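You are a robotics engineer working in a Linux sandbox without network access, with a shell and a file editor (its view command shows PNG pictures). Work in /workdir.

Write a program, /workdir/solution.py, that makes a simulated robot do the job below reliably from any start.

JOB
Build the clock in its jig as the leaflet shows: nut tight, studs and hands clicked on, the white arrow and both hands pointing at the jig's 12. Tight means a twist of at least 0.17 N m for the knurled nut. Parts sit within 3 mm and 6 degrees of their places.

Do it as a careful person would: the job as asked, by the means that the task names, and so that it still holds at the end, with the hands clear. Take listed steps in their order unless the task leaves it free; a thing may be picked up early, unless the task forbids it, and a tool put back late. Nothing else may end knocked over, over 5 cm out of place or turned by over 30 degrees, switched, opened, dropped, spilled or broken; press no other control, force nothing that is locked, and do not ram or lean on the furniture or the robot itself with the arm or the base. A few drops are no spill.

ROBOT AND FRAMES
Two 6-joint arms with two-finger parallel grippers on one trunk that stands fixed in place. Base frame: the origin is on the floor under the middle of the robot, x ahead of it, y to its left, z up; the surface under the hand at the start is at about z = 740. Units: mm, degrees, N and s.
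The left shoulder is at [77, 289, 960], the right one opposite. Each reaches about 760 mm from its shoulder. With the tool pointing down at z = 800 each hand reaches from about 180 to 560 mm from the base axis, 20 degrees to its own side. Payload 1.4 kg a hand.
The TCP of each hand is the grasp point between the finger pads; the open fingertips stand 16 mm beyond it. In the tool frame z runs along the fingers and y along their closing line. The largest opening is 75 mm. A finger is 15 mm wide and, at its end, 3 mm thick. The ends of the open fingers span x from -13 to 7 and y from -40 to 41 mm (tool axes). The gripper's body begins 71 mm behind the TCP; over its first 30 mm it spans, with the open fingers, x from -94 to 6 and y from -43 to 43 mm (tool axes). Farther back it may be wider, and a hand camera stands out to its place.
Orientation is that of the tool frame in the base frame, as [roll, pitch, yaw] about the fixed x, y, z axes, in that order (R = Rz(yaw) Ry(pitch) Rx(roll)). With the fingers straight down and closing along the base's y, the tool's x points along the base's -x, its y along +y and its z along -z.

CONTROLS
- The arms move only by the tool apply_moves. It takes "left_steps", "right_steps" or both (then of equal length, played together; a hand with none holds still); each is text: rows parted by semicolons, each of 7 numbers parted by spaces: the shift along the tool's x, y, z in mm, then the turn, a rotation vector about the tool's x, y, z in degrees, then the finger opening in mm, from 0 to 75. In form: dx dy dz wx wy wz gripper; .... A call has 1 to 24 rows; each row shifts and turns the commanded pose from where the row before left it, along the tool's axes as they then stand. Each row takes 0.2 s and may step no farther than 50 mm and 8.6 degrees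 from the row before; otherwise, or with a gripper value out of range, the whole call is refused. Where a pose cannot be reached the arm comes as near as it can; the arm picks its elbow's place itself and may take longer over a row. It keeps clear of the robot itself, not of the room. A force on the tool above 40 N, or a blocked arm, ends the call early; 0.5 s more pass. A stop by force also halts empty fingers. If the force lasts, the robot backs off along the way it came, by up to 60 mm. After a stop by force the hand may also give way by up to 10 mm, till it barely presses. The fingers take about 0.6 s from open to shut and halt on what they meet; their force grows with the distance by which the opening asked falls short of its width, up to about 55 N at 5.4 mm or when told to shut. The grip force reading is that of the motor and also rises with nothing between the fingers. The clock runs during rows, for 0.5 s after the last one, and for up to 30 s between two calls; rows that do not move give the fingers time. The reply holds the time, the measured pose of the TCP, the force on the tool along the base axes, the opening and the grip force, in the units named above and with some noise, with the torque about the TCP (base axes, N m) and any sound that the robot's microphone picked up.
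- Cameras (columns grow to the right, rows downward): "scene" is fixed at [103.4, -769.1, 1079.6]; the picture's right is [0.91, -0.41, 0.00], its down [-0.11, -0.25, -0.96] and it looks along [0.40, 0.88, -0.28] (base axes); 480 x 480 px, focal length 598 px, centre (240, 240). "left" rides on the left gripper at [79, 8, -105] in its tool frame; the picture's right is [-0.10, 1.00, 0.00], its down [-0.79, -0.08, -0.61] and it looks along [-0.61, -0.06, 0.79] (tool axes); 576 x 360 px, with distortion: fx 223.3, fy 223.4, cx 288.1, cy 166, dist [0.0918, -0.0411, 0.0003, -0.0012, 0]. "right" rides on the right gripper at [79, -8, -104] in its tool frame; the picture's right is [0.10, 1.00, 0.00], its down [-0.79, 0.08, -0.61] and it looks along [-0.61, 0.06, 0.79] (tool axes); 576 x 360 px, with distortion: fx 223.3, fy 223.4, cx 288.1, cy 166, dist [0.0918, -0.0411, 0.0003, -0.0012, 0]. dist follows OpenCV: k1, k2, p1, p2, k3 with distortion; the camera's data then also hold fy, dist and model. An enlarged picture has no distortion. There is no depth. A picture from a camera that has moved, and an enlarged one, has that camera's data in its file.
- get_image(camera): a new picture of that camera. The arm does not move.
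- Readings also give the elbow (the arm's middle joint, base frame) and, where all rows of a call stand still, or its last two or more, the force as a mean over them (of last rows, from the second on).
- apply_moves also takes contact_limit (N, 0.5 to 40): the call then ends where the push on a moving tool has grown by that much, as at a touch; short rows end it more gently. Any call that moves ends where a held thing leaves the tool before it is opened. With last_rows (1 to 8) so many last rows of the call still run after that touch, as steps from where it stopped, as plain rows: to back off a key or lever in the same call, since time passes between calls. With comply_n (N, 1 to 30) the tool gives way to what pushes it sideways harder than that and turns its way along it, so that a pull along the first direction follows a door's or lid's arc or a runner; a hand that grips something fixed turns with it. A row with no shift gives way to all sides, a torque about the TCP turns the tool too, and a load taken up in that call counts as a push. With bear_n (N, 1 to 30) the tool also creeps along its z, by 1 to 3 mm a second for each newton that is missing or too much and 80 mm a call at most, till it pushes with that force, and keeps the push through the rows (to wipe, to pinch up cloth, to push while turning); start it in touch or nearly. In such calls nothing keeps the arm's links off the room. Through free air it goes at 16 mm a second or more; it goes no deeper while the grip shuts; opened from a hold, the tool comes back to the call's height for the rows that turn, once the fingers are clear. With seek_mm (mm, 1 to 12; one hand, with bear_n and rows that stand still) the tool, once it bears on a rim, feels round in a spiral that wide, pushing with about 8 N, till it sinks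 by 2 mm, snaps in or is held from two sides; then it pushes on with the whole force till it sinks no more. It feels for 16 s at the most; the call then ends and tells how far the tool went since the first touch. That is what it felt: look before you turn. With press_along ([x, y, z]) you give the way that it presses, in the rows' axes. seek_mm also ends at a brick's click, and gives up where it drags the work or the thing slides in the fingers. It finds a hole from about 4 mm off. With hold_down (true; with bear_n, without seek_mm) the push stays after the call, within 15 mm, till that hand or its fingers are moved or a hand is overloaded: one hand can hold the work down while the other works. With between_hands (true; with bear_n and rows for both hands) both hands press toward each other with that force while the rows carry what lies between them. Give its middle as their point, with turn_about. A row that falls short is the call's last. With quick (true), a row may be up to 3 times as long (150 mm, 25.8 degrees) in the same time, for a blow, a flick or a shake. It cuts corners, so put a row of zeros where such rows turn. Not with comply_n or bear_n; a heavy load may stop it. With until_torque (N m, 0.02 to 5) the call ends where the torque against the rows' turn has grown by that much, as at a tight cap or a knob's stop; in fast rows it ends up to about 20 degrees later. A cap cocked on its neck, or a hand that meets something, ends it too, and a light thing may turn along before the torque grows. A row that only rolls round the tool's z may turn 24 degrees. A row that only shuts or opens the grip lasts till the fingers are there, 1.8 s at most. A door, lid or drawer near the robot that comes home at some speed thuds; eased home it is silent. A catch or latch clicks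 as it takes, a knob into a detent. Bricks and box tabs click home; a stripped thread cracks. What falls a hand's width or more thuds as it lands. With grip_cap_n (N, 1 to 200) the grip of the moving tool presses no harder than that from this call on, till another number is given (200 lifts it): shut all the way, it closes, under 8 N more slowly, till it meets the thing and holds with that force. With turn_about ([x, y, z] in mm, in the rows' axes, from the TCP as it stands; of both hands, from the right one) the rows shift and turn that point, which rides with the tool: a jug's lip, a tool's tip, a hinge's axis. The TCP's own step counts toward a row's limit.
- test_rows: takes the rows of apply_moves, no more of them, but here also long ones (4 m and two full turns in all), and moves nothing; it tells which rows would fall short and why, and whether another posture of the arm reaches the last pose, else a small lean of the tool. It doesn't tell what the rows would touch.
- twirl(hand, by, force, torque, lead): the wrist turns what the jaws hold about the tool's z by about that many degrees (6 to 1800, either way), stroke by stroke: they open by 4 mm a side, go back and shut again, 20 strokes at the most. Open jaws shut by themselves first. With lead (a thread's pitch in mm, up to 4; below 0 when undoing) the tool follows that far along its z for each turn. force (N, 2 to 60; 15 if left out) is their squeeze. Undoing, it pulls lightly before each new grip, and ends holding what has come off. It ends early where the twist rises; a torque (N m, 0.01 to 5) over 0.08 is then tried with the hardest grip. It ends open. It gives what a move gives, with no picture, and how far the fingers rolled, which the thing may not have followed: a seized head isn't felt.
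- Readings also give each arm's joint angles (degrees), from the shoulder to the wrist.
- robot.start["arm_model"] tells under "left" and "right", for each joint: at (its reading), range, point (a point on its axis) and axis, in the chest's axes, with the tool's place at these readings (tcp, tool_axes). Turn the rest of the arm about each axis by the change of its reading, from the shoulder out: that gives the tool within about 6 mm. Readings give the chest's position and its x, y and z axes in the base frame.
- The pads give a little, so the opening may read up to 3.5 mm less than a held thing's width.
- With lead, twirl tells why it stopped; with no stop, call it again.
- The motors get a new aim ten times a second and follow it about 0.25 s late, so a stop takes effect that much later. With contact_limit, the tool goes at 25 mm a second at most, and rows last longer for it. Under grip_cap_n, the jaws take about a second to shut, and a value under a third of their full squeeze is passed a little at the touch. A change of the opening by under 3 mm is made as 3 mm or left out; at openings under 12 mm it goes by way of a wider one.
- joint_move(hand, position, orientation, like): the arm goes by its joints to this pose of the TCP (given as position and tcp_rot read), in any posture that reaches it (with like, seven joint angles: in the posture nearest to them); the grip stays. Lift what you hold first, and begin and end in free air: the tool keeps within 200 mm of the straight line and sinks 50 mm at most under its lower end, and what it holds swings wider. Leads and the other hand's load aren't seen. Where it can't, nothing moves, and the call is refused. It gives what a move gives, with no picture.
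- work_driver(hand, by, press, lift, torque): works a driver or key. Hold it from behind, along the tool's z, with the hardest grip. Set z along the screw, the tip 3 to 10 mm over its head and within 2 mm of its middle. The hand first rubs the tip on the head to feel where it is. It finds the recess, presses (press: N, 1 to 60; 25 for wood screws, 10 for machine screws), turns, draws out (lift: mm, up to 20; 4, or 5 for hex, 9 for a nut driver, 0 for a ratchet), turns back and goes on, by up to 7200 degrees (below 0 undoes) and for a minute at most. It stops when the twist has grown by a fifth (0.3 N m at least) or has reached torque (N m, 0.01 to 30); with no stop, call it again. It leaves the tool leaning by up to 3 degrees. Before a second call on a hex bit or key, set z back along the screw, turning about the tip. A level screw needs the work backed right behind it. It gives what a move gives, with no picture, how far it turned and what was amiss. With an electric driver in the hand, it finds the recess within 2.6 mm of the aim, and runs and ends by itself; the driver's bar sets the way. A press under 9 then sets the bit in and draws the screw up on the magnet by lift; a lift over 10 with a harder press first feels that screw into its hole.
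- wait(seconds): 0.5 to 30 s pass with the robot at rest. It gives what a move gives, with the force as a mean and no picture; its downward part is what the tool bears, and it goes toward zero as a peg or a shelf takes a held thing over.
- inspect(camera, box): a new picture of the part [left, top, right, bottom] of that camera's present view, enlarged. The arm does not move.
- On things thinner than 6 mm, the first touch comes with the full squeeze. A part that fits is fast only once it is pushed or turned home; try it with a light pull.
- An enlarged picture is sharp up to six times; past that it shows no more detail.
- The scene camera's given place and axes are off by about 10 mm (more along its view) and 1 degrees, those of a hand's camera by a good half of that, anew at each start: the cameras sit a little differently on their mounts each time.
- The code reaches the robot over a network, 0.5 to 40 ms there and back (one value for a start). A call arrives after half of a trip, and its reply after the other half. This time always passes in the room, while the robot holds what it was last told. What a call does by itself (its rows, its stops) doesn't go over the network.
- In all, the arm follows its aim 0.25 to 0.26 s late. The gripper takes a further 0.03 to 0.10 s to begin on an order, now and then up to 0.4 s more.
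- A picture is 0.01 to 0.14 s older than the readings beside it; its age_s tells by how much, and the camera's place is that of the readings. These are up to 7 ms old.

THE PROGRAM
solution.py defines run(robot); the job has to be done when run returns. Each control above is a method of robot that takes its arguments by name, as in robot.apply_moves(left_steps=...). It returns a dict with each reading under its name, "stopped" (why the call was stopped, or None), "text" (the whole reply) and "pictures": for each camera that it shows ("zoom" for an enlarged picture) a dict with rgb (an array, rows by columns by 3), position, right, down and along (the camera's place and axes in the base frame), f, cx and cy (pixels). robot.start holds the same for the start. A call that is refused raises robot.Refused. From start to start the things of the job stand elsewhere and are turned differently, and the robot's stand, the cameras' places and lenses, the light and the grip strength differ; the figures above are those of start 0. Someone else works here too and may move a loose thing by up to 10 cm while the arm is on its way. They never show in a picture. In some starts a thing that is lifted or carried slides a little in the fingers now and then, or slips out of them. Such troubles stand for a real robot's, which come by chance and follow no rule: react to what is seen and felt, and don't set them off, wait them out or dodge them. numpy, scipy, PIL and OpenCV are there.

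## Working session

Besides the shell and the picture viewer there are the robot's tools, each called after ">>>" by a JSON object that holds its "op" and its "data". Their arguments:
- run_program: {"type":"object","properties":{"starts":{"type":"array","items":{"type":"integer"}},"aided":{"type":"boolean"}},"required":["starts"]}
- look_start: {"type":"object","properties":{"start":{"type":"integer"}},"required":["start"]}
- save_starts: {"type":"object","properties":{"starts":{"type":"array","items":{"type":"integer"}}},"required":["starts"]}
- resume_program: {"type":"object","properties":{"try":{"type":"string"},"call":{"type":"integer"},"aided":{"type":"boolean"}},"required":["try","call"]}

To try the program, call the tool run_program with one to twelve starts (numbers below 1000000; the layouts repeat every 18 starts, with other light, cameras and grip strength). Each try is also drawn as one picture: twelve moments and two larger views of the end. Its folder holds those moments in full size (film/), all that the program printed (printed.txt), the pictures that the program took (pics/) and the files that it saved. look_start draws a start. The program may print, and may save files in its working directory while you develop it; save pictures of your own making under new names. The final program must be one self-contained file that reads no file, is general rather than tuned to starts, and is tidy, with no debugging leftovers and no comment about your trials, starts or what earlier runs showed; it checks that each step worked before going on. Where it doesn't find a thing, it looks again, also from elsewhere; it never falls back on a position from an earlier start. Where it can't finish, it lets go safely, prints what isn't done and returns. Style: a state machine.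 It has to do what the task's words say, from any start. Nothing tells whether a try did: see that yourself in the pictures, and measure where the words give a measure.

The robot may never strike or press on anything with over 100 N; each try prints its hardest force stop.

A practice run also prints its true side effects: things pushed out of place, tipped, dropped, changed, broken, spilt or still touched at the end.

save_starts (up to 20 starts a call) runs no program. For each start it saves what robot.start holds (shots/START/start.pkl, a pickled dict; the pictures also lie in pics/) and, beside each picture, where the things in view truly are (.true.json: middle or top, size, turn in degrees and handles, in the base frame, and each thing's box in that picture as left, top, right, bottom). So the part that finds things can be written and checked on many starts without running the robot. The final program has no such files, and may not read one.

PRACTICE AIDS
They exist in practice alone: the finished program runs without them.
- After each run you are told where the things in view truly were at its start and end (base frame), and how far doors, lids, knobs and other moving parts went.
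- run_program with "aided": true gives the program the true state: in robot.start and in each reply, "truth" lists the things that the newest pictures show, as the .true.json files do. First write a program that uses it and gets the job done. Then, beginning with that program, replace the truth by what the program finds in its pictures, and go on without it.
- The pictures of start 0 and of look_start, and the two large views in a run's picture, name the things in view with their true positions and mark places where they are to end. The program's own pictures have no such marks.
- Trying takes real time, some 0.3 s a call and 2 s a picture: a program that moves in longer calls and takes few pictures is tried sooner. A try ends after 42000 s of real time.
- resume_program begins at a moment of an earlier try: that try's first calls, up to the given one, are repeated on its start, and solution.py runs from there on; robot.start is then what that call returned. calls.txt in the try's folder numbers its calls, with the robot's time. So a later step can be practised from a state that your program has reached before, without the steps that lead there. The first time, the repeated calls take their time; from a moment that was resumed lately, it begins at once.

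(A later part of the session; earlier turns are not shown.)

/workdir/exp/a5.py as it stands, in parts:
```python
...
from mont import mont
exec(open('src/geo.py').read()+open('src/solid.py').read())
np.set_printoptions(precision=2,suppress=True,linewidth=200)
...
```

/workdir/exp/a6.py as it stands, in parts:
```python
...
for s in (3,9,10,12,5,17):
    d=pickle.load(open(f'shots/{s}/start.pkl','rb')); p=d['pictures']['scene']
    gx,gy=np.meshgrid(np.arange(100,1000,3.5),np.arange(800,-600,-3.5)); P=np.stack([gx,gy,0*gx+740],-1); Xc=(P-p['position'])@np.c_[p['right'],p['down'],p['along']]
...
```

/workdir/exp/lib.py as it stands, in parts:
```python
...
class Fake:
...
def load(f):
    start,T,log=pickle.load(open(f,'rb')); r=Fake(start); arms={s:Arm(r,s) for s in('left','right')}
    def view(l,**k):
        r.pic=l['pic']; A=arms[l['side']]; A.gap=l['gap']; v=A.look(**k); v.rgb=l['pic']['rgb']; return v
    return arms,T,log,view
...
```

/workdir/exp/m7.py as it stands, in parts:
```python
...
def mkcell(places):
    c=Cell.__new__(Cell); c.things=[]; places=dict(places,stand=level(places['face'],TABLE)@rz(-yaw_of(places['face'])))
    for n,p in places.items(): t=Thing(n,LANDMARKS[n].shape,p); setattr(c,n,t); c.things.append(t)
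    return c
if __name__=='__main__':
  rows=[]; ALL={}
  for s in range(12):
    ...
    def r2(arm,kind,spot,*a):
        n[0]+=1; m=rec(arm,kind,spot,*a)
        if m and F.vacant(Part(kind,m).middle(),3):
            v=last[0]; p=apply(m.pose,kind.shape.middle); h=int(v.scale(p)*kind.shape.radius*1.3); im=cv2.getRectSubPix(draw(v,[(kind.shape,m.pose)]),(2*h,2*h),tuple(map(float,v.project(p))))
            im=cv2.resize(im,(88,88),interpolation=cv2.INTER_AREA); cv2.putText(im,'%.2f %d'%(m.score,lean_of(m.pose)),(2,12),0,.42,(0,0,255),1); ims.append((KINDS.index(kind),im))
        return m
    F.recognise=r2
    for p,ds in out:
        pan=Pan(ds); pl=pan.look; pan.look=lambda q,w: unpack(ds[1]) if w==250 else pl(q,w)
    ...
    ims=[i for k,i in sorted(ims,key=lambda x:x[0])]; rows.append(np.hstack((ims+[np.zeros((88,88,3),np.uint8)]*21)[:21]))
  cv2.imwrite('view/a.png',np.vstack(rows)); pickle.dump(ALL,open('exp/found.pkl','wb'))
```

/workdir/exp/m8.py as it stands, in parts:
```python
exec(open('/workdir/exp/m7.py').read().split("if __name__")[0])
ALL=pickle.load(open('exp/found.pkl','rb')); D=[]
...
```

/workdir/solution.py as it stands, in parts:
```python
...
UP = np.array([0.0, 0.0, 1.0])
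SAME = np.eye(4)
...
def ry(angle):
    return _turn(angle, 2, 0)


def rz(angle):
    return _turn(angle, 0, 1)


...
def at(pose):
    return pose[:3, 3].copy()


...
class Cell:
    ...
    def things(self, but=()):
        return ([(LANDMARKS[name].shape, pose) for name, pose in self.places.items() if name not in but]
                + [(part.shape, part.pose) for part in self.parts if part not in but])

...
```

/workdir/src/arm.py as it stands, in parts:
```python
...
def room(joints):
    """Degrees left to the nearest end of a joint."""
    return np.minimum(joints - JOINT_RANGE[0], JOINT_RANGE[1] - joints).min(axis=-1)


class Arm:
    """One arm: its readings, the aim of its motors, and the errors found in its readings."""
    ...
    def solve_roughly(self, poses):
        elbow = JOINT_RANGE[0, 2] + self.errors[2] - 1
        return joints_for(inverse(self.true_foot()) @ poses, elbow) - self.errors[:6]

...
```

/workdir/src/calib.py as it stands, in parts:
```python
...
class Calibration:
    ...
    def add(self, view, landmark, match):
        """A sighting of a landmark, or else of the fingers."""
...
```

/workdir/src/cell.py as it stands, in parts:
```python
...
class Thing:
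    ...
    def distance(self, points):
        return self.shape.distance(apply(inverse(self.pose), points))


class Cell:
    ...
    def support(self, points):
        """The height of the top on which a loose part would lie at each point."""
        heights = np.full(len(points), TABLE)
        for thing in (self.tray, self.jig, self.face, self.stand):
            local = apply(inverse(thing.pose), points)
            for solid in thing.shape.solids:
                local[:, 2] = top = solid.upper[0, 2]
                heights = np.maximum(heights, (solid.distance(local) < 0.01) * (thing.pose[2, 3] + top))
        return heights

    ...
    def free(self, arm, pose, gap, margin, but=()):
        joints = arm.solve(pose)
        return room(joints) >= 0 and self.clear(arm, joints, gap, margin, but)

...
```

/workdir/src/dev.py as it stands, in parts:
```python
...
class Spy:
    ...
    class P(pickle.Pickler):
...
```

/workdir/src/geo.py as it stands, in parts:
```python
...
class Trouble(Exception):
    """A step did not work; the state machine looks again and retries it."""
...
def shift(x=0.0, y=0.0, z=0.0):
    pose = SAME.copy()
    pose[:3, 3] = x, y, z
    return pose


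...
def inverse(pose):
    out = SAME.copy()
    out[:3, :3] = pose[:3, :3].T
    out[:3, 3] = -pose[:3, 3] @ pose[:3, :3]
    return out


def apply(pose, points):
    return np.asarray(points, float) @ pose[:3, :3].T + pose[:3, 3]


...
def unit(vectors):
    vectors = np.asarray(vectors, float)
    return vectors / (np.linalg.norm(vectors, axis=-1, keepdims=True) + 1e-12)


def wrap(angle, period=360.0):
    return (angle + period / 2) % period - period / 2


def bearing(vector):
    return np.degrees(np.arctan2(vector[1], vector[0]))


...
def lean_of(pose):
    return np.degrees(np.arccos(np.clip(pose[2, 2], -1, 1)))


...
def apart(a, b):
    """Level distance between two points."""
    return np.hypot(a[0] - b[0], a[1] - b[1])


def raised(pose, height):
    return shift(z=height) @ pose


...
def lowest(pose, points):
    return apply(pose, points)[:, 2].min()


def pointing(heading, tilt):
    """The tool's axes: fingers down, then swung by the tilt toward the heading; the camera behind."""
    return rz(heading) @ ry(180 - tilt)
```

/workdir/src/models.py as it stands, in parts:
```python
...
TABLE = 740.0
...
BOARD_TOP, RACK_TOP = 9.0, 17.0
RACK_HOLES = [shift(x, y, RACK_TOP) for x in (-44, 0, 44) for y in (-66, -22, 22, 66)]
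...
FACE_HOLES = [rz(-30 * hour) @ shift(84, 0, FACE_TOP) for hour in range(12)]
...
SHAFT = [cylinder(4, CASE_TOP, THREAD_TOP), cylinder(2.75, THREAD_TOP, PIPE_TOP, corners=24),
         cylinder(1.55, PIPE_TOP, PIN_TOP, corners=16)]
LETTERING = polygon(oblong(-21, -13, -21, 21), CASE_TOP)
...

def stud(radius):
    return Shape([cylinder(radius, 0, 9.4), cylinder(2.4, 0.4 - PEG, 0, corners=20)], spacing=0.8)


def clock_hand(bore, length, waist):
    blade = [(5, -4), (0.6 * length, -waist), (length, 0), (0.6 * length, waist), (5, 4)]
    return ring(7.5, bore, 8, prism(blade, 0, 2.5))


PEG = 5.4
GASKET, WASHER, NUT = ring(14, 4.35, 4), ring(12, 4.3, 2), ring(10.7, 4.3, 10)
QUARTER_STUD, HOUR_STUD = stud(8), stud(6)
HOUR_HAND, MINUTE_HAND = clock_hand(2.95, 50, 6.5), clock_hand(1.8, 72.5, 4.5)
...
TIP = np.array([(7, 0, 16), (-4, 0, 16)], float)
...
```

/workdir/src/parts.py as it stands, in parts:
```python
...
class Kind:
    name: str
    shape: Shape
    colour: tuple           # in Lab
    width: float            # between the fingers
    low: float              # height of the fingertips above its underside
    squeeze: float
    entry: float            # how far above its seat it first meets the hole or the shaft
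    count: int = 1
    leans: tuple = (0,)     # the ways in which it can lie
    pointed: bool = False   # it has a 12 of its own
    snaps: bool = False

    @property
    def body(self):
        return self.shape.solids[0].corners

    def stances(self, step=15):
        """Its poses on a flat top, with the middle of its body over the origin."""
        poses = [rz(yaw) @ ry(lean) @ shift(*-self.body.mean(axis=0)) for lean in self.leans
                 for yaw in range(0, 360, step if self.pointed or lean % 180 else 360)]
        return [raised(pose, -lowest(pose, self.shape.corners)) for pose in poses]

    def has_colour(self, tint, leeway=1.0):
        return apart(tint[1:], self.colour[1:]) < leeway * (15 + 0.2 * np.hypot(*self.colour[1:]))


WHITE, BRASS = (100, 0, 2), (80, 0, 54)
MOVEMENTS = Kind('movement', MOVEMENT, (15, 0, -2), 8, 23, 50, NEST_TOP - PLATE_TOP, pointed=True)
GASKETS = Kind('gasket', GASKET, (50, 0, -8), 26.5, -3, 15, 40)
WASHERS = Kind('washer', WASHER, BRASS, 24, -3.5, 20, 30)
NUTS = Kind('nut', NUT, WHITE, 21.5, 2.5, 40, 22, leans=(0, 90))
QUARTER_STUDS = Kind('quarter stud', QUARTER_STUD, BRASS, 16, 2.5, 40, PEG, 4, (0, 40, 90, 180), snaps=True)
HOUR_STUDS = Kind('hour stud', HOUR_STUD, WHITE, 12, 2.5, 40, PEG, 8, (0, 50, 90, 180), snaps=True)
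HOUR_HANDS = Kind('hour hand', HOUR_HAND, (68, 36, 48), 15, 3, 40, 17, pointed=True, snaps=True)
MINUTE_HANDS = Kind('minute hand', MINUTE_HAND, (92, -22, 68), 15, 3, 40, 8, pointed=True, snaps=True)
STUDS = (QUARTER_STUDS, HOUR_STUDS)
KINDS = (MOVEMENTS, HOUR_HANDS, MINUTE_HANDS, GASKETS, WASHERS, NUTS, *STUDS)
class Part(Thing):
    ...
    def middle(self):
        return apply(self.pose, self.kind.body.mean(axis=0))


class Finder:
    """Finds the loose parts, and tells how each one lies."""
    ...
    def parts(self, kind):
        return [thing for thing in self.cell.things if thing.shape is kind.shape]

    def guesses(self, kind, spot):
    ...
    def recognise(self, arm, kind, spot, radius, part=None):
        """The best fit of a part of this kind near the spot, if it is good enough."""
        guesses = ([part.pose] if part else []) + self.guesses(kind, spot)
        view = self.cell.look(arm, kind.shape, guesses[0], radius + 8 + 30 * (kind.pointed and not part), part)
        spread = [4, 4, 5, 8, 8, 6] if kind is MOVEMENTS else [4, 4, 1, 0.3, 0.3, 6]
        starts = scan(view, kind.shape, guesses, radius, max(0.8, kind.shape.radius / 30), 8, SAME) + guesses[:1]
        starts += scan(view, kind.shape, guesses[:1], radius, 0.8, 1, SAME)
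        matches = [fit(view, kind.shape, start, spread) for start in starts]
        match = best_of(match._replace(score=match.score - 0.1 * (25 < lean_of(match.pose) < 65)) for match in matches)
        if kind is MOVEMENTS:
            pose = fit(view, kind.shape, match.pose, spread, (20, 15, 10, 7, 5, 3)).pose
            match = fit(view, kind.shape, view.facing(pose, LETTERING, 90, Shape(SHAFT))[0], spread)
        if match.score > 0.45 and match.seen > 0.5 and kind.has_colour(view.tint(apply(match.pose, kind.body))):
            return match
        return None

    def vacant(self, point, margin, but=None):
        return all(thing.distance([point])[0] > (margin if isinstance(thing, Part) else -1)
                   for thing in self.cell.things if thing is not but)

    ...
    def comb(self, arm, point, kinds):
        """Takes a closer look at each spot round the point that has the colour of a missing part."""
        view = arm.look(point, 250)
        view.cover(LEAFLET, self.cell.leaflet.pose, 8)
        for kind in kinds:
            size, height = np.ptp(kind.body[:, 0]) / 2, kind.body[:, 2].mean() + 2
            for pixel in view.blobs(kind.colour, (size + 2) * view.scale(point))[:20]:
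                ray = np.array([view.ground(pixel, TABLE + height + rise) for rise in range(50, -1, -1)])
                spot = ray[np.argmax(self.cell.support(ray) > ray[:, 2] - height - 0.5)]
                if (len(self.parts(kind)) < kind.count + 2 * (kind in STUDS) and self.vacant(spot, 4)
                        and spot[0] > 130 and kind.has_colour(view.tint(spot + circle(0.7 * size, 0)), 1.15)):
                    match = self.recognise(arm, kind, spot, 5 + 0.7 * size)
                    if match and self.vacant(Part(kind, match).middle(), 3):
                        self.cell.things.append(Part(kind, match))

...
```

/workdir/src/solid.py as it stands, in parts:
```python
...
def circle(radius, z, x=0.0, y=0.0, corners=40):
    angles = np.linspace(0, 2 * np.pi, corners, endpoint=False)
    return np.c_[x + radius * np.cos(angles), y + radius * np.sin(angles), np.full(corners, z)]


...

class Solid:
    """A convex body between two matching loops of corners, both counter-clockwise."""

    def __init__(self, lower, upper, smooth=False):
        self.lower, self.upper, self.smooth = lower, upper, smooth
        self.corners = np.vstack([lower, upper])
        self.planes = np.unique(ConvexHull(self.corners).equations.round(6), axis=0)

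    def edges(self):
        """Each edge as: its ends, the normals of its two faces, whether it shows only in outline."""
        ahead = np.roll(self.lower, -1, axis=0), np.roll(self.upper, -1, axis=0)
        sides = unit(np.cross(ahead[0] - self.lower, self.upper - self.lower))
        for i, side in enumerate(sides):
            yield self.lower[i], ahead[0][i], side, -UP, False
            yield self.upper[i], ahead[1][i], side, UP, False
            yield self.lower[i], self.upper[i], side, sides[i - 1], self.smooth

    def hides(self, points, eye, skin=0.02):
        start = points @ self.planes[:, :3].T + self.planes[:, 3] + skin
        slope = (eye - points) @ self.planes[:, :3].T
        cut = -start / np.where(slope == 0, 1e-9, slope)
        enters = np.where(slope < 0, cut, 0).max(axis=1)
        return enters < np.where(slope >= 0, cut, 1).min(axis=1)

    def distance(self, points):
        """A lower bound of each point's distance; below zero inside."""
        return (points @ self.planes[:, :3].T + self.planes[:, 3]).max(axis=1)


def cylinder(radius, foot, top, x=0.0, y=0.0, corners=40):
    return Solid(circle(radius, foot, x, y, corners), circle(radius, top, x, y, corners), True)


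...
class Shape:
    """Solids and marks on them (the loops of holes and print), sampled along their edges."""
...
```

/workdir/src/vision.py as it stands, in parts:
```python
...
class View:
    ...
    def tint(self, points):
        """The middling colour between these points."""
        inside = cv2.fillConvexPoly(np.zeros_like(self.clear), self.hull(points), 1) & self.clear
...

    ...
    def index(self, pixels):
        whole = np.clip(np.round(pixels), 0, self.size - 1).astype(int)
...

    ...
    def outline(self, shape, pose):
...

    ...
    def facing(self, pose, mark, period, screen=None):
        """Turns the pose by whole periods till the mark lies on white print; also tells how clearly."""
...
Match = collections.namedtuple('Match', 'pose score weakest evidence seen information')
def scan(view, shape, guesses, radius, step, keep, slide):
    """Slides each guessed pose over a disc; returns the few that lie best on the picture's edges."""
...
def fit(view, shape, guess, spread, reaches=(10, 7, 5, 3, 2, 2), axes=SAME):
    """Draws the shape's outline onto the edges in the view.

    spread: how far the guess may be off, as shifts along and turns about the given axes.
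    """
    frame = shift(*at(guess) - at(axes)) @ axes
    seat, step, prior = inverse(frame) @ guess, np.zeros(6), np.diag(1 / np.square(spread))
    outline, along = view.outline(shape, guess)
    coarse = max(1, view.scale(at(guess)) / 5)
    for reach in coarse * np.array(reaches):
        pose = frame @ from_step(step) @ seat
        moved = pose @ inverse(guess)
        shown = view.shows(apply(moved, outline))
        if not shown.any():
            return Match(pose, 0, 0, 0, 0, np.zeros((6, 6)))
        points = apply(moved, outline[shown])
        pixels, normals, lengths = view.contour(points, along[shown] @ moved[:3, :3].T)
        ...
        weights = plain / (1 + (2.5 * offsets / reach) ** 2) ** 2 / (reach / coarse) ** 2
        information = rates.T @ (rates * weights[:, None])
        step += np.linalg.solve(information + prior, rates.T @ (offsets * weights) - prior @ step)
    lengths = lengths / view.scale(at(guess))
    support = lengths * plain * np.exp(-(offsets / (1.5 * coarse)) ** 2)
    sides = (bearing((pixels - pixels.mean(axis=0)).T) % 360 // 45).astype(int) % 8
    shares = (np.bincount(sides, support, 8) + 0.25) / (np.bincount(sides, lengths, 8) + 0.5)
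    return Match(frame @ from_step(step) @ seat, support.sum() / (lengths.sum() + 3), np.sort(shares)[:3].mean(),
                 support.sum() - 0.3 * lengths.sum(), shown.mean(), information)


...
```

```bash
cd /workdir; python3 - <<'E'
def sub(f,a,b):
    s=open(f).read(); assert a in s,(f,a); open(f,'w').write(s.replace(a,b,1))
sub('src/models.py','cylinder(radius, 0, 9.4), cylinder(2.4, 0.4 - PEG, 0, corners=20)','cylinder(radius, 0, 9.6), cylinder(2.4, 0.2 - PEG, 0, corners=20)')
sub('src/models.py','stud(8), stud(6)','stud(7.82), stud(5.88)')
s=open('src/parts.py').read()
a=s.index('    def has_colour'); b=s.index('WHITE, BRASS')
s=s[:a]+'''    def has_colour(self, tint, leeway=1.0):
        chroma, wanted = np.hypot(*tint[1:]), np.hypot(*self.colour[1:])
        if wanted < 20:
            return chroma < 17 * leeway and abs(tint[0] - self.colour[0]) < 50 * leeway
        return chroma > 0.45 * wanted / leeway and abs(bearing(tint[1:]) - bearing(self.colour[1:])) < 22 * leeway


'''+s[b:]
s=s.replace('def stances(self, step=15):','def stances(self):').replace('range(0, 360, step if self.pointed or lean % 180 else 360)','range(0, 360, 8 if self.pointed else 20 if lean % 180 else 360)')
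a=s.index('        starts = scan('); b=s.index('    def vacant')
s=s[:a]+'''        step = max(1.1, radius / 10)
        starts = scan(view, kind.shape, guesses, radius, step, 5, SAME)
        starts += [start for guess in (*guesses[:2], guesses[-1]) for start in scan(view, kind.shape, [guess], radius, step, 1, SAME)]
        match = max((fit(view, kind.shape, start, spread) for start in starts + guesses[:1]),
                    key=lambda match: match.evidence * match.score * (1 - 0.25 * (25 < lean_of(match.pose) < 65)))
        if kind is MOVEMENTS:
            pose = fit(view, kind.shape, match.pose, spread, (20, 15, 10, 7, 5, 3)).pose
            match = fit(view, kind.shape, view.facing(pose, LETTERING, 90, Shape(SHAFT))[0], spread)
        return match if self.credible(view, kind, match, 0.5 if part else 0.85) else None

    @staticmethod
    def credible(view, kind, match, seen):
        return (match.score > 0.5 and match.weakest > 0.3 and match.seen > seen
                and kind.has_colour(view.tint(apply(match.pose, kind.body))))

'''+s[b:]
s=s.replace('[:20]:','[:16]:').replace("radius + 8 + 30 * (kind.pointed and not part)","radius + 8 + 30 * kind.pointed")
open('src/parts.py','w').write(s)
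sub('exp/m7.py',"'%.2f %d'%(m.score,lean_of(m.pose))","'%d %d %d'%(m.score*100,m.weakest*100,lean_of(m.pose))")
sub('exp/m7.py',"    F.recognise=r2\n","""    F.recognise=r2; cr=F.credible
    def c2(v,k,m,sn):
        r=cr(v,k,m,sn); LOG.append((s,k.name,r,round(m.score,2),round(m.weakest,2),round(m.seen,2),at(m.pose).round(),round(lean_of(m.pose)),v.tint(apply(m.pose,k.body)).round())); return r
    F.credible=c2
""")
sub('exp/m7.py',"rows=[]; ALL={}","rows=[]; ALL={}; LOG=[]")
open('exp/m7.py','a').write("""  for l in LOG:
    if not l[2] and l[3]>.45 and l[4]>.22 and l[5]>.8 or (l[2] and 'hand' in l[1] and l[0]%3==0): print(*l)
""")
E
python3 exp/m7.py
```

```text
0 [1, 1, 1, 1, 1, 1, 4, 8] zooms [164] 27s yaw 1 LEAN hour stud 180 0 
1 [1, 1, 1, 1, 1, 1, 4, 8] zooms [144] 27s yaw -1 
2 [1, 1, 1, 1, 1, 1, 4, 7] zooms [120] 21s yaw 0 MISS hour stud [580.  46. 746.] 
3 [1, 0, 1, 1, 1, 1, 4, 8] zooms [188] 33s yaw 2 
4 [1, 1, 1, 1, 1, 1, 4, 7] zooms [147] 27s yaw 0 MISS hour stud [358.  38. 746.] 
5 [1, 1, 1, 1, 1, 1, 4, 6] zooms [150] 28s yaw 0 LEAN quarter stud 180 0 MISS hour stud [ 533. -121.  755.] MISS hour stud [351. -67. 746.] 
6 [0, 1, 1, 1, 1, 1, 4, 7] zooms [160] 33s MISS clock movement [ 597. -335.  768.] MISS hour stud [ 422. -114.  759.] 
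7 [1, 1, 1, 1, 1, 0, 3, 7] zooms [182] 34s yaw 1 MISS knurled nut [ 596. -106.  754.] MISS hour stud [ 452. -106.  759.] MISS quarter stud [452. -62. 759.] 
8 [1, 1, 1, 1, 1, 1, 4, 6] zooms [179] 33s yaw 0 MISS hour stud [369. -44. 759.] LEAN hour stud 180 0 MISS hour stud [ 385. -116.  755.] 
9 [1, 1, 1, 1, 1, 1, 4, 9] zooms [144] 28s yaw 0 LEAN quarter stud 180 0 LEAN quarter stud 0 90 
10 [1, 1, 1, 1, 1, 1, 5, 8] zooms [138] 29s yaw -2 
11 [1, 0, 1, 1, 1, 1, 3, 7] zooms [176] 35s yaw 1 MISS quarter stud [ 186. -250.  748.] MISS hour stud [265.  23. 746.] 
0 minute hand True 0.9 0.86 1.0 [ 469. -272.  757.] 0 [ 97. -18.  70.]
0 hour hand True 0.83 0.79 1.0 [ 469. -219.  757.] 0 [79. 16. 43.]
1 hour stud False 0.58 0.45 0.83 [267. 216. 746.] 90 [87. -1. -2.]
2 hour stud False 0.72 0.65 0.82 [ 505. -174.  757.] 0 [97.  0.  1.]
2 hour stud False 0.5 0.28 1.0 [605. -78. 754.] 50 [94.  0.  0.]
2 hour stud False 0.48 0.38 1.0 [536.  30. 746.] 90 [78. -0. -1.]
2 hour stud False 0.49 0.37 1.0 [582.  43. 746.] 90 [77. -0. -1.]
3 hour stud False 0.51 0.41 1.0 [ 265. -254.  746.] 90 [91. -6. 55.]
3 minute hand True 0.92 0.87 1.0 [ 471. -311.  757.] 0 [ 94. -18.  71.]
4 hour stud False 0.46 0.25 1.0 [ 385. -292.  745.] 50 [95.  0. -0.]
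4 quarter stud False 0.67 0.61 0.81 [386. -86. 754.] 0 [82.  2. 49.]
4 hour stud False 0.5 0.36 1.0 [310.   8. 755.] 90 [89.  0.  0.]
4 hour stud False 0.48 0.4 1.0 [357.  40. 746.] 90 [82.  0.  0.]
5 minute hand False 0.5 0.38 1.0 [ 367. -167.  740.] 0 [90. -8. 35.]
5 hour stud False 0.46 0.36 1.0 [ 369. -114.  746.] 90 [83. -2. -0.]
5 hour stud False 0.46 0.35 1.0 [351. -64. 746.] 90 [81. -2. -0.]
5 hour stud False 0.46 0.38 1.0 [469.  55. 746.] 90 [81. -2.  0.]
5 hour stud False 0.47 0.38 1.0 [ 533. -125.  755.] 90 [71. -2.  3.]
5 quarter stud False 0.48 0.28 1.0 [534. 251. 768.] 40 [15.  2.  3.]
6 hour stud False 0.72 0.62 0.81 [ 420. -159.  757.] 0 [90.  1.  6.]
6 minute hand True 0.92 0.89 1.0 [ 481. -221.  757.] 0 [ 96. -20.  79.]
6 nut False 0.6 0.35 0.82 [ 612. -351.  751.] 90 [50.  1. -0.]
6 hour stud False 0.48 0.25 1.0 [ 564. -337.  745.] 50 [100.   0.   0.]
6 hour hand True 0.82 0.71 1.0 [ 481. -169.  757.] 0 [71. 29. 41.]
6 quarter stud False 0.77 0.5 1.0 [599. 203. 770.] 90 [18.  2.  4.]
7 movement False 0.51 0.25 1.0 [318. -99. 751.] 4 [67.  1. -9.]
7 hour stud False 0.46 0.38 1.0 [475.  66. 746.] 90 [89.  0. -0.]
9 hour hand True 0.84 0.78 1.0 [ 524. -121.  757.] 0 [71. 20. 31.]
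9 minute hand True 0.88 0.83 1.0 [ 523. -174.  757.] 0 [ 92. -16.  52.]
9 quarter stud False 0.46 0.25 1.0 [520. 267. 778.] 90 [53.  7. 24.]
10 hour stud False 0.48 0.31 1.0 [483. -73. 754.] 50 [89. -3. 18.]
11 quarter stud False 0.5 0.28 1.0 [ 368. -226.  762.] 0 [68. 33. 48.]
11 movement False 0.47 0.35 1.0 [ 221. -132.  736.] 9 [77.  9. 42.]
```

View /workdir/view/a.png

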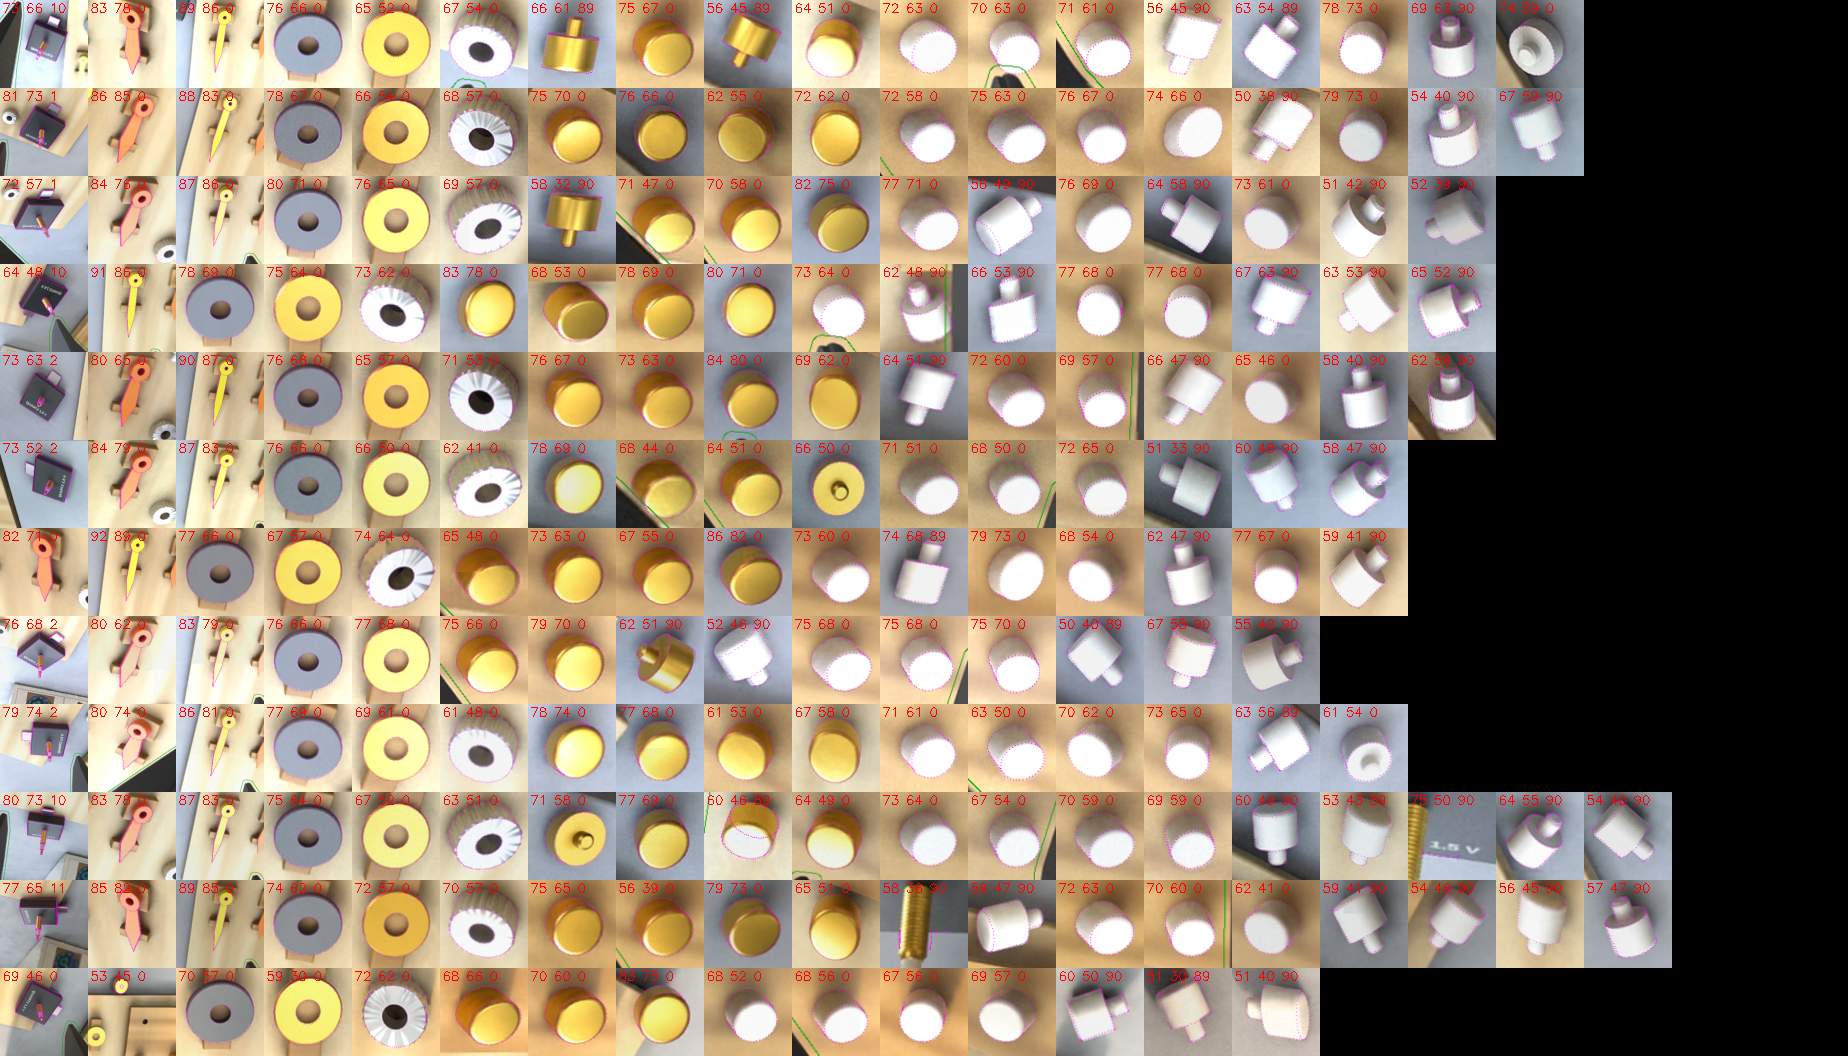

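```bash
cd /workdir; python3 - <<'E'
def sub(f,a,b):
    s=open(f).read(); assert a in s,(f,a); open(f,'w').write(s.replace(a,b,1))
s=open('src/solid.py').read(); a=s.index('class Solid'); b=s.index('    def hides')
s=s[:a]+'''class Solid:
    """A convex body through matching loops of corners, from the bottom up and all counter-clockwise."""

    def __init__(self, *loops, smooth=False):
        self.loops, self.smooth, self.corners = np.array(loops), smooth, np.vstack(loops)
        self.planes = np.unique(ConvexHull(self.corners).equations.round(6), axis=0)

    def edges(self):
        """Each edge as: its ends, the normals of its two faces, whether it shows only in outline."""
        loops, ahead = self.loops, np.roll(self.loops, -1, axis=1)
        sides = unit(np.cross(ahead[:-1] - loops[:-1], loops[1:] - loops[:-1]))
        for k, i in np.ndindex(loops.shape[:2]):
            below, above = [-UP, *sides[:, i], UP][k:k + 2]
            yield loops[k, i], ahead[k, i], below, above, 0 < k < len(sides)
            if k < len(sides):
                yield loops[k, i], loops[k + 1, i], above, sides[k, i - 1], self.smooth

'''+s[b:]
s=s.replace('circle(radius, top, x, y, corners), True)','circle(radius, top, x, y, corners), smooth=True)')
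open('src/solid.py','w').write(s)
s=open('src/models.py').read(); a=s.index('def stud'); b=s.index('def clock_hand')
s=s[:a]+'''def stud(*profile):
    head = Solid(*(circle(radius, z) for radius, z in profile), smooth=True)
    return Shape([head, cylinder(2.4, 0.3 - PEG, 0, corners=20)], spacing=0.8)


'''+s[b:]
s=s.replace('QUARTER_STUD, HOUR_STUD = stud(7.82), stud(5.88)','QUARTER_STUD = stud((7.95, 0), (7.92, 8.9), (7.6, 9.7), (7.1, 10))\nHOUR_STUD = stud((6, 0), (5.97, 9), (5.75, 9.7))')
open('src/models.py','w').write(s)
sub('src/cell.py','solid.upper[0, 2]','solid.corners[-1, 2]')
sub('src/vision.py','shown.mean(), information)','shown.sum() / whole, information)')
sub('src/vision.py','''    coarse = max''','''    whole = len(shape.outline(apply(inverse(guess), at(view.eye)))[0]) if view.screens else len(outline)
    coarse = max''')
sub('src/parts.py','0.5 if part else 0.85','0.4 if part else 0.7')
sub('src/parts.py','match.score > 0.5 and','match.score > (0.57 if kind.pointed else 0.48) and')
sub('src/parts.py','5 + 0.7 * size)','4 + 0.7 * kind.shape.radius)')
sub('src/parts.py','(68, 36, 48)','(68, 30, 46)')
sub('src/parts.py','radius / 10)','radius / 13)')
E
python3 exp/m7.py | grep -v "hand True"
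```

```text
0 [1, 1, 1, 1, 1, 1, 4, 8] zooms [180] 36s yaw 1 
1 [1, 1, 1, 1, 1, 1, 4, 8] zooms [152] 34s yaw -1 
2 [1, 1, 1, 1, 1, 1, 4, 9] zooms [151] 29s yaw 0 
3 [1, 1, 1, 1, 1, 1, 4, 8] zooms [181] 37s yaw 2 LEAN quarter stud 0 180 
4 [1, 1, 1, 1, 1, 1, 4, 8] zooms [150] 33s yaw 0 
5 [1, 1, 1, 1, 1, 1, 4, 8] zooms [152] 32s yaw 0 
6 [0, 1, 1, 1, 1, 1, 4, 7] zooms [178] 43s MISS clock movement [ 597. -335.  768.] MISS hour stud [ 422. -114.  759.] 
7 [1, 1, 1, 1, 1, 0, 3, 7] zooms [187] 38s yaw 1 MISS knurled nut [ 596. -106.  754.] LEAN quarter stud 92 40 MISS hour stud [ 452. -106.  759.] MISS quarter stud [452. -62. 759.] 
8 [1, 1, 1, 1, 1, 1, 4, 7] zooms [183] 38s yaw 0 MISS hour stud [369. -44. 759.] 
9 [1, 1, 1, 1, 1, 1, 4, 8] zooms [150] 34s yaw 0 
10 [1, 1, 1, 1, 1, 1, 4, 8] zooms [141] 33s yaw -1 
11 [1, 1, 1, 1, 1, 1, 4, 7] zooms [152] 35s yaw 0 MISS hour stud [183.  50. 746.] 
0 hour stud False 0.58 0.47 1.0 [ 261. -218.  746.] 90 [78.  0. 54.]
0 hour hand False 0.56 0.36 1.0 [ 469. -272.  757.] 0 [ 97. -18.  70.]
0 hour stud False 0.62 0.47 1.0 [ 261. -218.  746.] 90 [72.  1. 49.]
1 hour hand False 0.52 0.31 1.0 [ 400. -165.  757.] 0 [ 97. -16.  57.]
1 hour hand False 0.51 0.3 1.0 [ 400. -166.  757.] 0 [ 97. -16.  57.]
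1 hour stud False 0.49 0.24 1.0 [448.   2. 754.] 50 [99. -4. -2.]
2 hour stud False 0.5 0.3 1.0 [605. -79. 754.] 50 [94.  0.  0.]
3 hour hand False 0.48 0.3 0.83 [ 427. -258.  757.] 0 [73.  2. 16.]
3 hour hand False 0.55 0.42 0.88 [ 473. -255.  749.] 0 [72. 24. 47.]
3 movement False 0.56 0.31 0.81 [ 323. -296.  744.] 8 [86. -0. 20.]
3 hour stud False 0.48 0.37 1.0 [ 267. -137.  745.] 50 [91. -6. 63.]
4 movement False 0.58 0.28 0.99 [ 266. -225.  749.] 8 [82.  2. 22.]
5 movement False 0.48 0.3 0.99 [ 364. -139.  748.] 1 [69. -2. -6.]
7 movement False 0.54 0.24 1.0 [ 318. -100.  750.] 5 [67.  1. -9.]
7 movement False 0.51 0.27 1.0 [318. -98. 751.] 3 [67.  1. -9.]
8 hour stud False 0.5 0.3 1.0 [221. -84. 745.] 50 [ 98. -11.  43.]
8 hour hand False 0.51 0.26 1.0 [ 426. -153.  757.] 0 [ 94. -15.  52.]
9 hour stud False 0.46 0.41 1.0 [518.  71. 746.] 90 [74. -0. -0.]
10 movement False 0.56 0.29 1.0 [ 362. -221.  745.] 6 [81.  3. 27.]
10 hour hand False 0.57 0.32 1.0 [ 509. -216.  757.] 0 [ 80. -18.  65.]
10 hour stud False 0.47 0.35 1.0 [ 596. -107.  754.] 50 [65.  0.  6.]
10 hour stud False 0.48 0.31 1.0 [484. -74. 754.] 50 [89. -3. 17.]
11 minute hand False 0.46 0.24 1.0 [ 200. -152.  757.] 0 [51.  3. 21.]
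11 hour hand False 0.53 0.42 0.89 [ 371. -221.  749.] 0 [69. 33. 49.]
11 hour stud False 0.46 0.26 1.0 [185.  50. 746.] 90 [83.  2. 10.]
```

```bash
cd /workdir; cat > src/plan.py <<'E'


# ---------------------------------------------------------------- grasps and routes

# Where a part can be left: on a flat top, or else in a hole or on the shaft of its base.
Rest = collections.namedtuple('Rest', 'pose base')
Grasp = collections.namedtuple('Grasp', 'arm rest pose')
HOVER = 35.0


def pinch(point, heading, tilt):
    """The tool's pose when its fingertips reach down to the point."""
    pose = shift(*point) @ pointing(heading, tilt) @ shift(-np.interp(tilt, [-33, 0, 50], [-4, 1.5, 7]), 0, -16)
    return raised(pose, point[2] - lowest(pose, TIP))


def stance_of(kind, pose):
    """The yaw of a part, and which of its ways of lying this is."""
    return bearing(pose[:, 1]) - 90, min(kind.leans, key=lambda lean: abs(lean - lean_of(pose)))


def cheapest_chain(source, target, cost, goals, allowed):
    """A* over the edges from node 0 to a goal; the costly test of an edge is made only when it is used."""
    to_go = np.full(max(source.max(), target.max(), *goals) + 1, np.inf)
    to_go[goals] = 0
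    for _ in range(10):
        np.minimum.at(to_go, source, cost + to_go[target])
    queue, done = [(0, 0, 0, [])], set()
    while queue:
        _, spent, node, chain = heapq.heappop(queue)
        if node not in done and (not chain or allowed(chain[-1])):
            if node in goals:
                return chain
            done.add(node)
            for edge in np.flatnonzero(source == node):
                if to_go[target[edge]] < np.inf:
                    total = spent + cost[edge]
                    heapq.heappush(queue, (total + 1.02 * to_go[target[edge]], total, target[edge], chain + [edge]))
    return None


class Planner:
    """Plans how a part gets to a seat: which arm takes it how, and where it is laid down for a new grasp."""

    TWISTS, TILTS = np.mgrid[0:360:10, -40:61:5].reshape(2, -1)
    PINCHES = np.array([pinch((0, 0, 0), *way) for way in zip(TWISTS, TILTS)])

    def __init__(self, cell):
        self.cell, self.mishaps = cell, []

    def clearings(self, part):
        """A few flat, empty places between the things on the table."""
        cell = self.cell
        corners = np.vstack([apply(thing.pose, thing.shape.corners) for thing in (cell.tray, cell.jig, cell.stand)])
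        bounds = ConvexHull(corners[:, :2]).equations
        grid = np.mgrid[260:560:15, -330:480:15, 0:1].reshape(3, -1).T.astype(float)
        around = np.vstack([circle(share * (part.shape.radius + 18), 0, corners=16) for share in (0.3, 0.65, 1)])
        points = (grid[:, None] + around).reshape(-1, 3)
        heights = cell.support(points)
        points[:, 2] = heights + 4
        empty = (points[:, :2] @ bounds[:, :2].T + bounds[:, 2]).max(axis=1) < 0
        for thing in cell.things:
            if thing is not part and (thing is cell.leaflet or isinstance(thing, Part)):
                near = apart(points.T, at(thing.pose)) < 2 * thing.shape.radius + 15
                empty[near] &= thing.distance(points[near]) > 15
        heights, chosen = heights.reshape(len(grid), -1), []
        grid[:, 2] = heights[:, 0]
        flat = (np.ptp(heights, axis=1) < 1) & (grid[:, 2] < TABLE + BOARD_TOP + 1)
        for spot in sorted(grid[flat & empty.reshape(len(grid), -1).all(axis=1)], key=lambda s: apart(s, (370, 20))):
            if len(chosen) < 6 and all(apart(spot, other) > 75 for other in chosen):
                chosen.append(spot)
        return chosen

    def relays(self, part):
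        kind, tray, rests = part.kind, self.cell.tray, []
        stances = [rz(yaw) @ shift(-kind.shape.middle[0]) for yaw in range(0, 360, 30 if kind.pointed else 360)]
        if kind in STUDS:
            others = [thing for thing in self.cell.things if isinstance(thing, Part) and thing is not part]
            rests = [Rest(tray.pose @ hole, tray) for hole in RACK_HOLES
                     if all(apart(at(tray.pose @ hole), other.middle()) > 25 for other in others)]
            stances = [shift(z=kind.width / 2) @ rz(yaw) @ ry(90) for yaw in range(0, 360, 30)]
        return rests + [Rest(shift(*spot) @ stance, None) for spot in self.clearings(part) for stance in stances]

    def options(self, kind, arm, rest):
        """The grasps of this arm that reach the rest, as rows of twist, tilt against the part, hold and cost."""
        yaw, lean = stance_of(kind, rest.pose)
        poses = shift(*apply(rest.pose, [0, 0, kind.low])) @ rz(yaw) @ self.PINCHES
        joints = arm.solve_roughly(poses)
        space = np.minimum(room(joints), room(arm.solve_roughly(raised(poses, HOVER + kind.entry / 2))) + 2)
        tilts = wrap(self.TILTS + np.where(self.TWISTS == 180, -lean, lean))
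        askew = (self.TWISTS % 180 > 0) & (lean % 180 > 0)
        cost = 1 + ((self.TILTS - 8) / 33) ** 2 + np.maximum(14 - space, 0) / 8 + (joints[:, 4] / 70) ** 2
        cost += (joints[:, 5] / 250) ** 2 + askew * (0.5 + (self.TWISTS % 90 > 0))
        if kind.pointed and kind.snaps:     # the camera has to see the blade beside the fingers
            cost += np.interp(np.abs(wrap(self.TWISTS)), [0, 10, 40, 60, 140], [0.4, 1.5, 1.5, 0.3, 0])
        for mishap in self.mishaps:
            if apart(at(mishap), at(rest.pose)) < 35:
                cost += 1.5 * np.exp(-np.square(poses - mishap)[:, :3, :3].sum(axis=(1, 2)) / 0.3)
        holds = (36 * (arm is self.cell.right) + (askew | kind.pointed) * self.TWISTS // 10) * 72 + tilts // 5 % 72
        return np.c_[self.TWISTS, tilts, holds, cost][space > 2.5]

    def tool_pose(self, kind, rest, twist, tilt):
        yaw, lean = stance_of(kind, rest.pose)
        floor = lowest(rest.pose, kind.shape.corners)
        if kind.low < 0 and not rest.base:  # a ring on a narrow block is taken deeper
            floor -= 8 * (np.median(self.cell.support(at(rest.pose) + circle(16, 0))) < floor - 5)
        pose = rest.pose @ pinch((0, 0, kind.low - (lean == 90)), twist, tilt)
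        if lean == 180 or (lean and (twist % 180 or abs(tilt) > 80)):
            own_tilt = wrap(tilt + (lean if twist == 180 else -lean))
            pose = pinch(apply(rest.pose, kind.body.mean(axis=0)), yaw + twist, own_tilt)
        sunk = floor - lowest(pose, TIP)
        return raised(pose, sunk) if sunk > 0 or lean >= 90 or (lean and twist % 180) else pose

    def roomy(self, part, grasp):
        heights_and_gaps = [(2.5, part.kind.opening), (HOVER, part.kind.opening), (2.5, part.kind.width)]
        return all(self.cell.free(grasp.arm, raised(grasp.pose, height), gap, 0.5, [part])
                   for height, gap in heights_and_gaps + [(4.5, part.kind.opening + 4)])

    def route(self, part, goals):
        """The grasps that bring the part to one of the goals: by turns one takes it and one leaves it."""
        kind, arms = part.kind, self.cell.arms
        rests = [Rest(part.pose, None)] + goals + self.relays(part)
        tables = {(r, a): self.options(kind, arm, rest) for r, rest in enumerate(rests) for a, arm in enumerate(arms)}
        table = np.vstack([np.c_[np.tile(key, (len(rows), 1)), rows] for key, rows in tables.items()])
        (places, sides, twists, tilts, holds), costs = table[:, :5].astype(int).T, table[:, 5]
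        options = np.arange(len(table))
        edges = [(places, len(rests) + holds, costs, options)]
        for slack in range(-20, 21, 5) if len(kind.leans) > 1 else [0]:     # at a relay it may be let go aslant
            fits = places > (len(goals) if slack else 0)
            slanted = holds - holds % 72 + (holds + slack // 5) % 72
            edges.append([row[fits] for row in (len(rests) + slanted, places, costs + (slack / 18) ** 2, options)])
        source, target, cost, option = map(np.concatenate, zip(*edges))

        @functools.lru_cache(maxsize=None)
        def grasp(i):
            rest = rests[places[i]]
            found = Grasp(arms[sides[i]], rest, self.tool_pose(kind, rest, twists[i], tilts[i]))
            return found if self.roomy(part, found) else None

        chain = cheapest_chain(source, target, cost, list(range(1, len(goals) + 1)), lambda edge: grasp(option[edge]))
        if not chain:
            raise Trouble(f'no grasp brings the {kind.name} to its place')
        return [grasp(option[edge]) for edge in chain]
E
python3 - <<'E'
def sub(f,a,b):
    s=open(f).read(); assert a in s,(f,a); open(f,'w').write(s.replace(a,b,1))
sub('src/parts.py','''    def stances(self):''','''    @property
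    def opening(self):
        return self.width + 14

    def stances(self):''')
E
echo "geo solid models vision arm calib cell parts plan" > src/ORDER
cat > exp/n1.py <<'E'
exec(open('/workdir/exp/m7.py').read().split("if __name__")[0])
ALL=pickle.load(open('exp/found.pkl','rb'))
def full(s):
    c=mkcell(ALL[s][0]); r=Fake(pickle.load(open(f'shots/{s}/start.pkl','rb'))); c.left,c.right=c.arms=[Arm(r,x) for x in('left','right')]
    for k,pose,sc in ALL[s][1]: c.things.append(Part(KINDS[k],Match(pose,sc,0,0,0,0)))
    return c
def desc(g):
    h=bearing(g.pose[:,1])-90; t=bearing([-g.pose[2,2],(rz(-h)@g.pose)[0,2]]); return '%s(%d,%d)'%(g.arm.side[0].upper(),wrap(h),round(t))
if __name__=='__main__':
  for s in map(int,sys.argv[1:]):
    c=full(s); P=Planner(c); jig=c.jig.pose; print('start',s,'dist',round(apart(at(jig),(60,300)))); legs=0
    holes={QUARTER_STUDS:[0,3,6,9],HOUR_STUDS:[1,2,4,5,7,8,10,11]}
    for k,z in ((MOVEMENTS,22),(GASKETS,38),(WASHERS,48),(NUTS,56),(QUARTER_STUDS,0),(HOUR_STUDS,0),(HOUR_HANDS,61),(MINUTE_HANDS,70)):
        if k is WASHERS: c.face.pose=raised(jig,42)
        for p in Finder(c).parts(k)[:k.count]:
            goals=[Rest(raised(jig,z),c.jig)] if z else [Rest(c.face.pose@FACE_HOLES[h],c.face) for h in holes[k]]; t0=time.time()
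            try: R=P.route(p,goals)
            except Trouble as e: print('   !!',e,apply(inverse(c.tray.pose),at(p.pose)).round(),round(lean_of(p.pose)),'%.1fs'%(time.time()-t0)); continue
            print('   %-12s %3d %.1fs'%(k.name,lean_of(p.pose),time.time()-t0),' '.join(desc(a)+'>'+desc(b)+(b.rest.base.name if b.rest.base else 'flat') for a,b in zip(R[::2],R[1::2]))); legs+=len(R)//2
            p.pose=R[-1].rest.pose
            if not z: holes[k].pop([g is R[-1].rest for g in goals].index(True))
    print('   legs',legs)
E
python3 exp/n1.py 0 2 11
```

```text
start 0 dist 468
   !! no grasp brings the movement to its place [  76. -193.    4.] 11 0.2s
   gasket         0 0.2s R(10,40)>R(40,40)jig
   washer         0 0.2s L(-50,40)>L(-19,40)jig
   nut            0 0.2s R(10,40)>R(40,40)jig
   quarter stud  90 0.4s R(0,-20)>R(39,55)tray L(-50,10)>L(-9,10)face
   quarter stud   0 0.3s L(-59,20)>L(-29,20)face
   quarter stud  89 0.4s R(0,-5)>R(-30,0)flat L(-30,50)>L(-109,-40)face
   quarter stud   0 0.3s L(-50,25)>L(-19,25)face
   hour stud      0 0.3s L(-60,15)>L(-9,15)face
   hour stud      0 0.4s R(20,20)>R(40,20)face
   hour stud      0 0.3s R(19,20)>R(50,20)face
   hour stud     90 0.3s L(-3,50)>L(70,-40)face
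   hour stud     89 0.3s R(-14,-15)>R(39,55)tray L(-50,10)>L(-9,10)face
   hour stud      0 0.3s L(-50,15)>L(-9,15)face
   hour stud     90 0.6s L(-22,10)>L(-59,10)flat R(-59,-30)>R(40,60)face
   hour stud    179 1.1s R(89,40)>R(120,-30)flat R(-59,-35)>R(40,55)face
   hour hand      0 2.3s R(109,5)>R(80,5)flat L(-110,0)>L(-79,0)jig
   minute hand    0 0.2s R(59,40)>R(60,40)jig
   legs 23
start 2 dist 567
   !! no grasp brings the movement to its place [196.  32.   5.] 1 0.1s
   gasket         0 0.2s R(10,10)>R(40,10)flat L(-40,25)>L(-10,25)jig
   washer         0 0.2s L(-50,45)>L(-10,45)jig
   nut            0 0.2s R(19,30)>R(40,25)flat L(-40,25)>L(-10,25)jig
   quarter stud  89 0.3s L(-176,-35)>L(-20,55)face
   quarter stud   0 0.3s L(-39,30)>L(0,30)face
   quarter stud   0 0.3s L(-49,30)>L(-10,30)face
   quarter stud   0 0.3s L(-39,45)>L(-10,45)face
   hour stud      0 0.4s L(-40,20)>L(-20,20)face
   hour stud     90 0.3s R(-42,-20)>R(40,55)tray L(-39,10)>L(-10,10)face
   hour stud      0 0.3s R(19,10)>R(30,10)tray L(-39,15)>L(-20,15)face
   hour stud     90 0.9s L(0,25)>L(-20,20)flat L(59,-30)>L(0,60)face
   hour stud      0 0.3s L(-50,35)>L(0,35)face
   hour stud     90 0.5s R(-27,20)>R(90,25)flat L(90,-35)>L(0,55)face
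   hour stud     90 0.4s L(-82,25)>L(90,20)flat L(-90,-35)>L(-30,55)face
   hour stud     89 0.6s L(5,30)>L(0,25)flat L(90,-35)>L(29,55)face
   !! no grasp brings the hour hand to its place [104. -77.  17.] 0 27.6s
   minute hand    0 0.3s R(100,10)>R(100,10)flat L(0,30)>L(0,30)jig
   legs 25
start 11 dist 372
   movement       0 0.2s L(11,14)>L(-69,15)jig
   gasket         0 0.2s R(39,25)>R(50,25)jig
   washer         0 0.3s R(9,0)>R(30,0)flat L(-50,10)>L(-19,10)jig
   nut            0 0.2s R(19,25)>R(50,25)jig
   quarter stud   0 0.4s R(10,-5)>R(140,-5)face
   quarter stud   0 0.3s L(-69,15)>L(-19,15)face
   quarter stud   0 0.4s L(-20,0)>L(-29,0)face
   quarter stud   0 0.4s L(-59,10)>L(-9,10)face
   hour stud      0 0.4s R(49,5)>R(50,5)face
   hour stud      0 0.4s R(30,10)>R(60,10)face
   hour stud      0 0.4s L(-60,10)>L(-29,10)face
   hour stud      0 0.4s L(-59,25)>L(-9,25)face
   hour stud     90 0.6s R(50,0)>R(59,0)flat R(-30,-30)>R(60,60)face
   hour stud     89 0.6s L(-139,10)>L(-30,10)flat R(-30,-30)>R(40,60)face
   hour stud     90 0.7s L(-120,10)>L(-60,10)flat R(120,-35)>R(60,55)face
   hour hand      0 2.5s R(111,5)>R(80,5)flat L(-110,0)>L(-79,0)jig
   minute hand    0 0.3s R(71,25)>R(70,25)jig
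   legs 22
```

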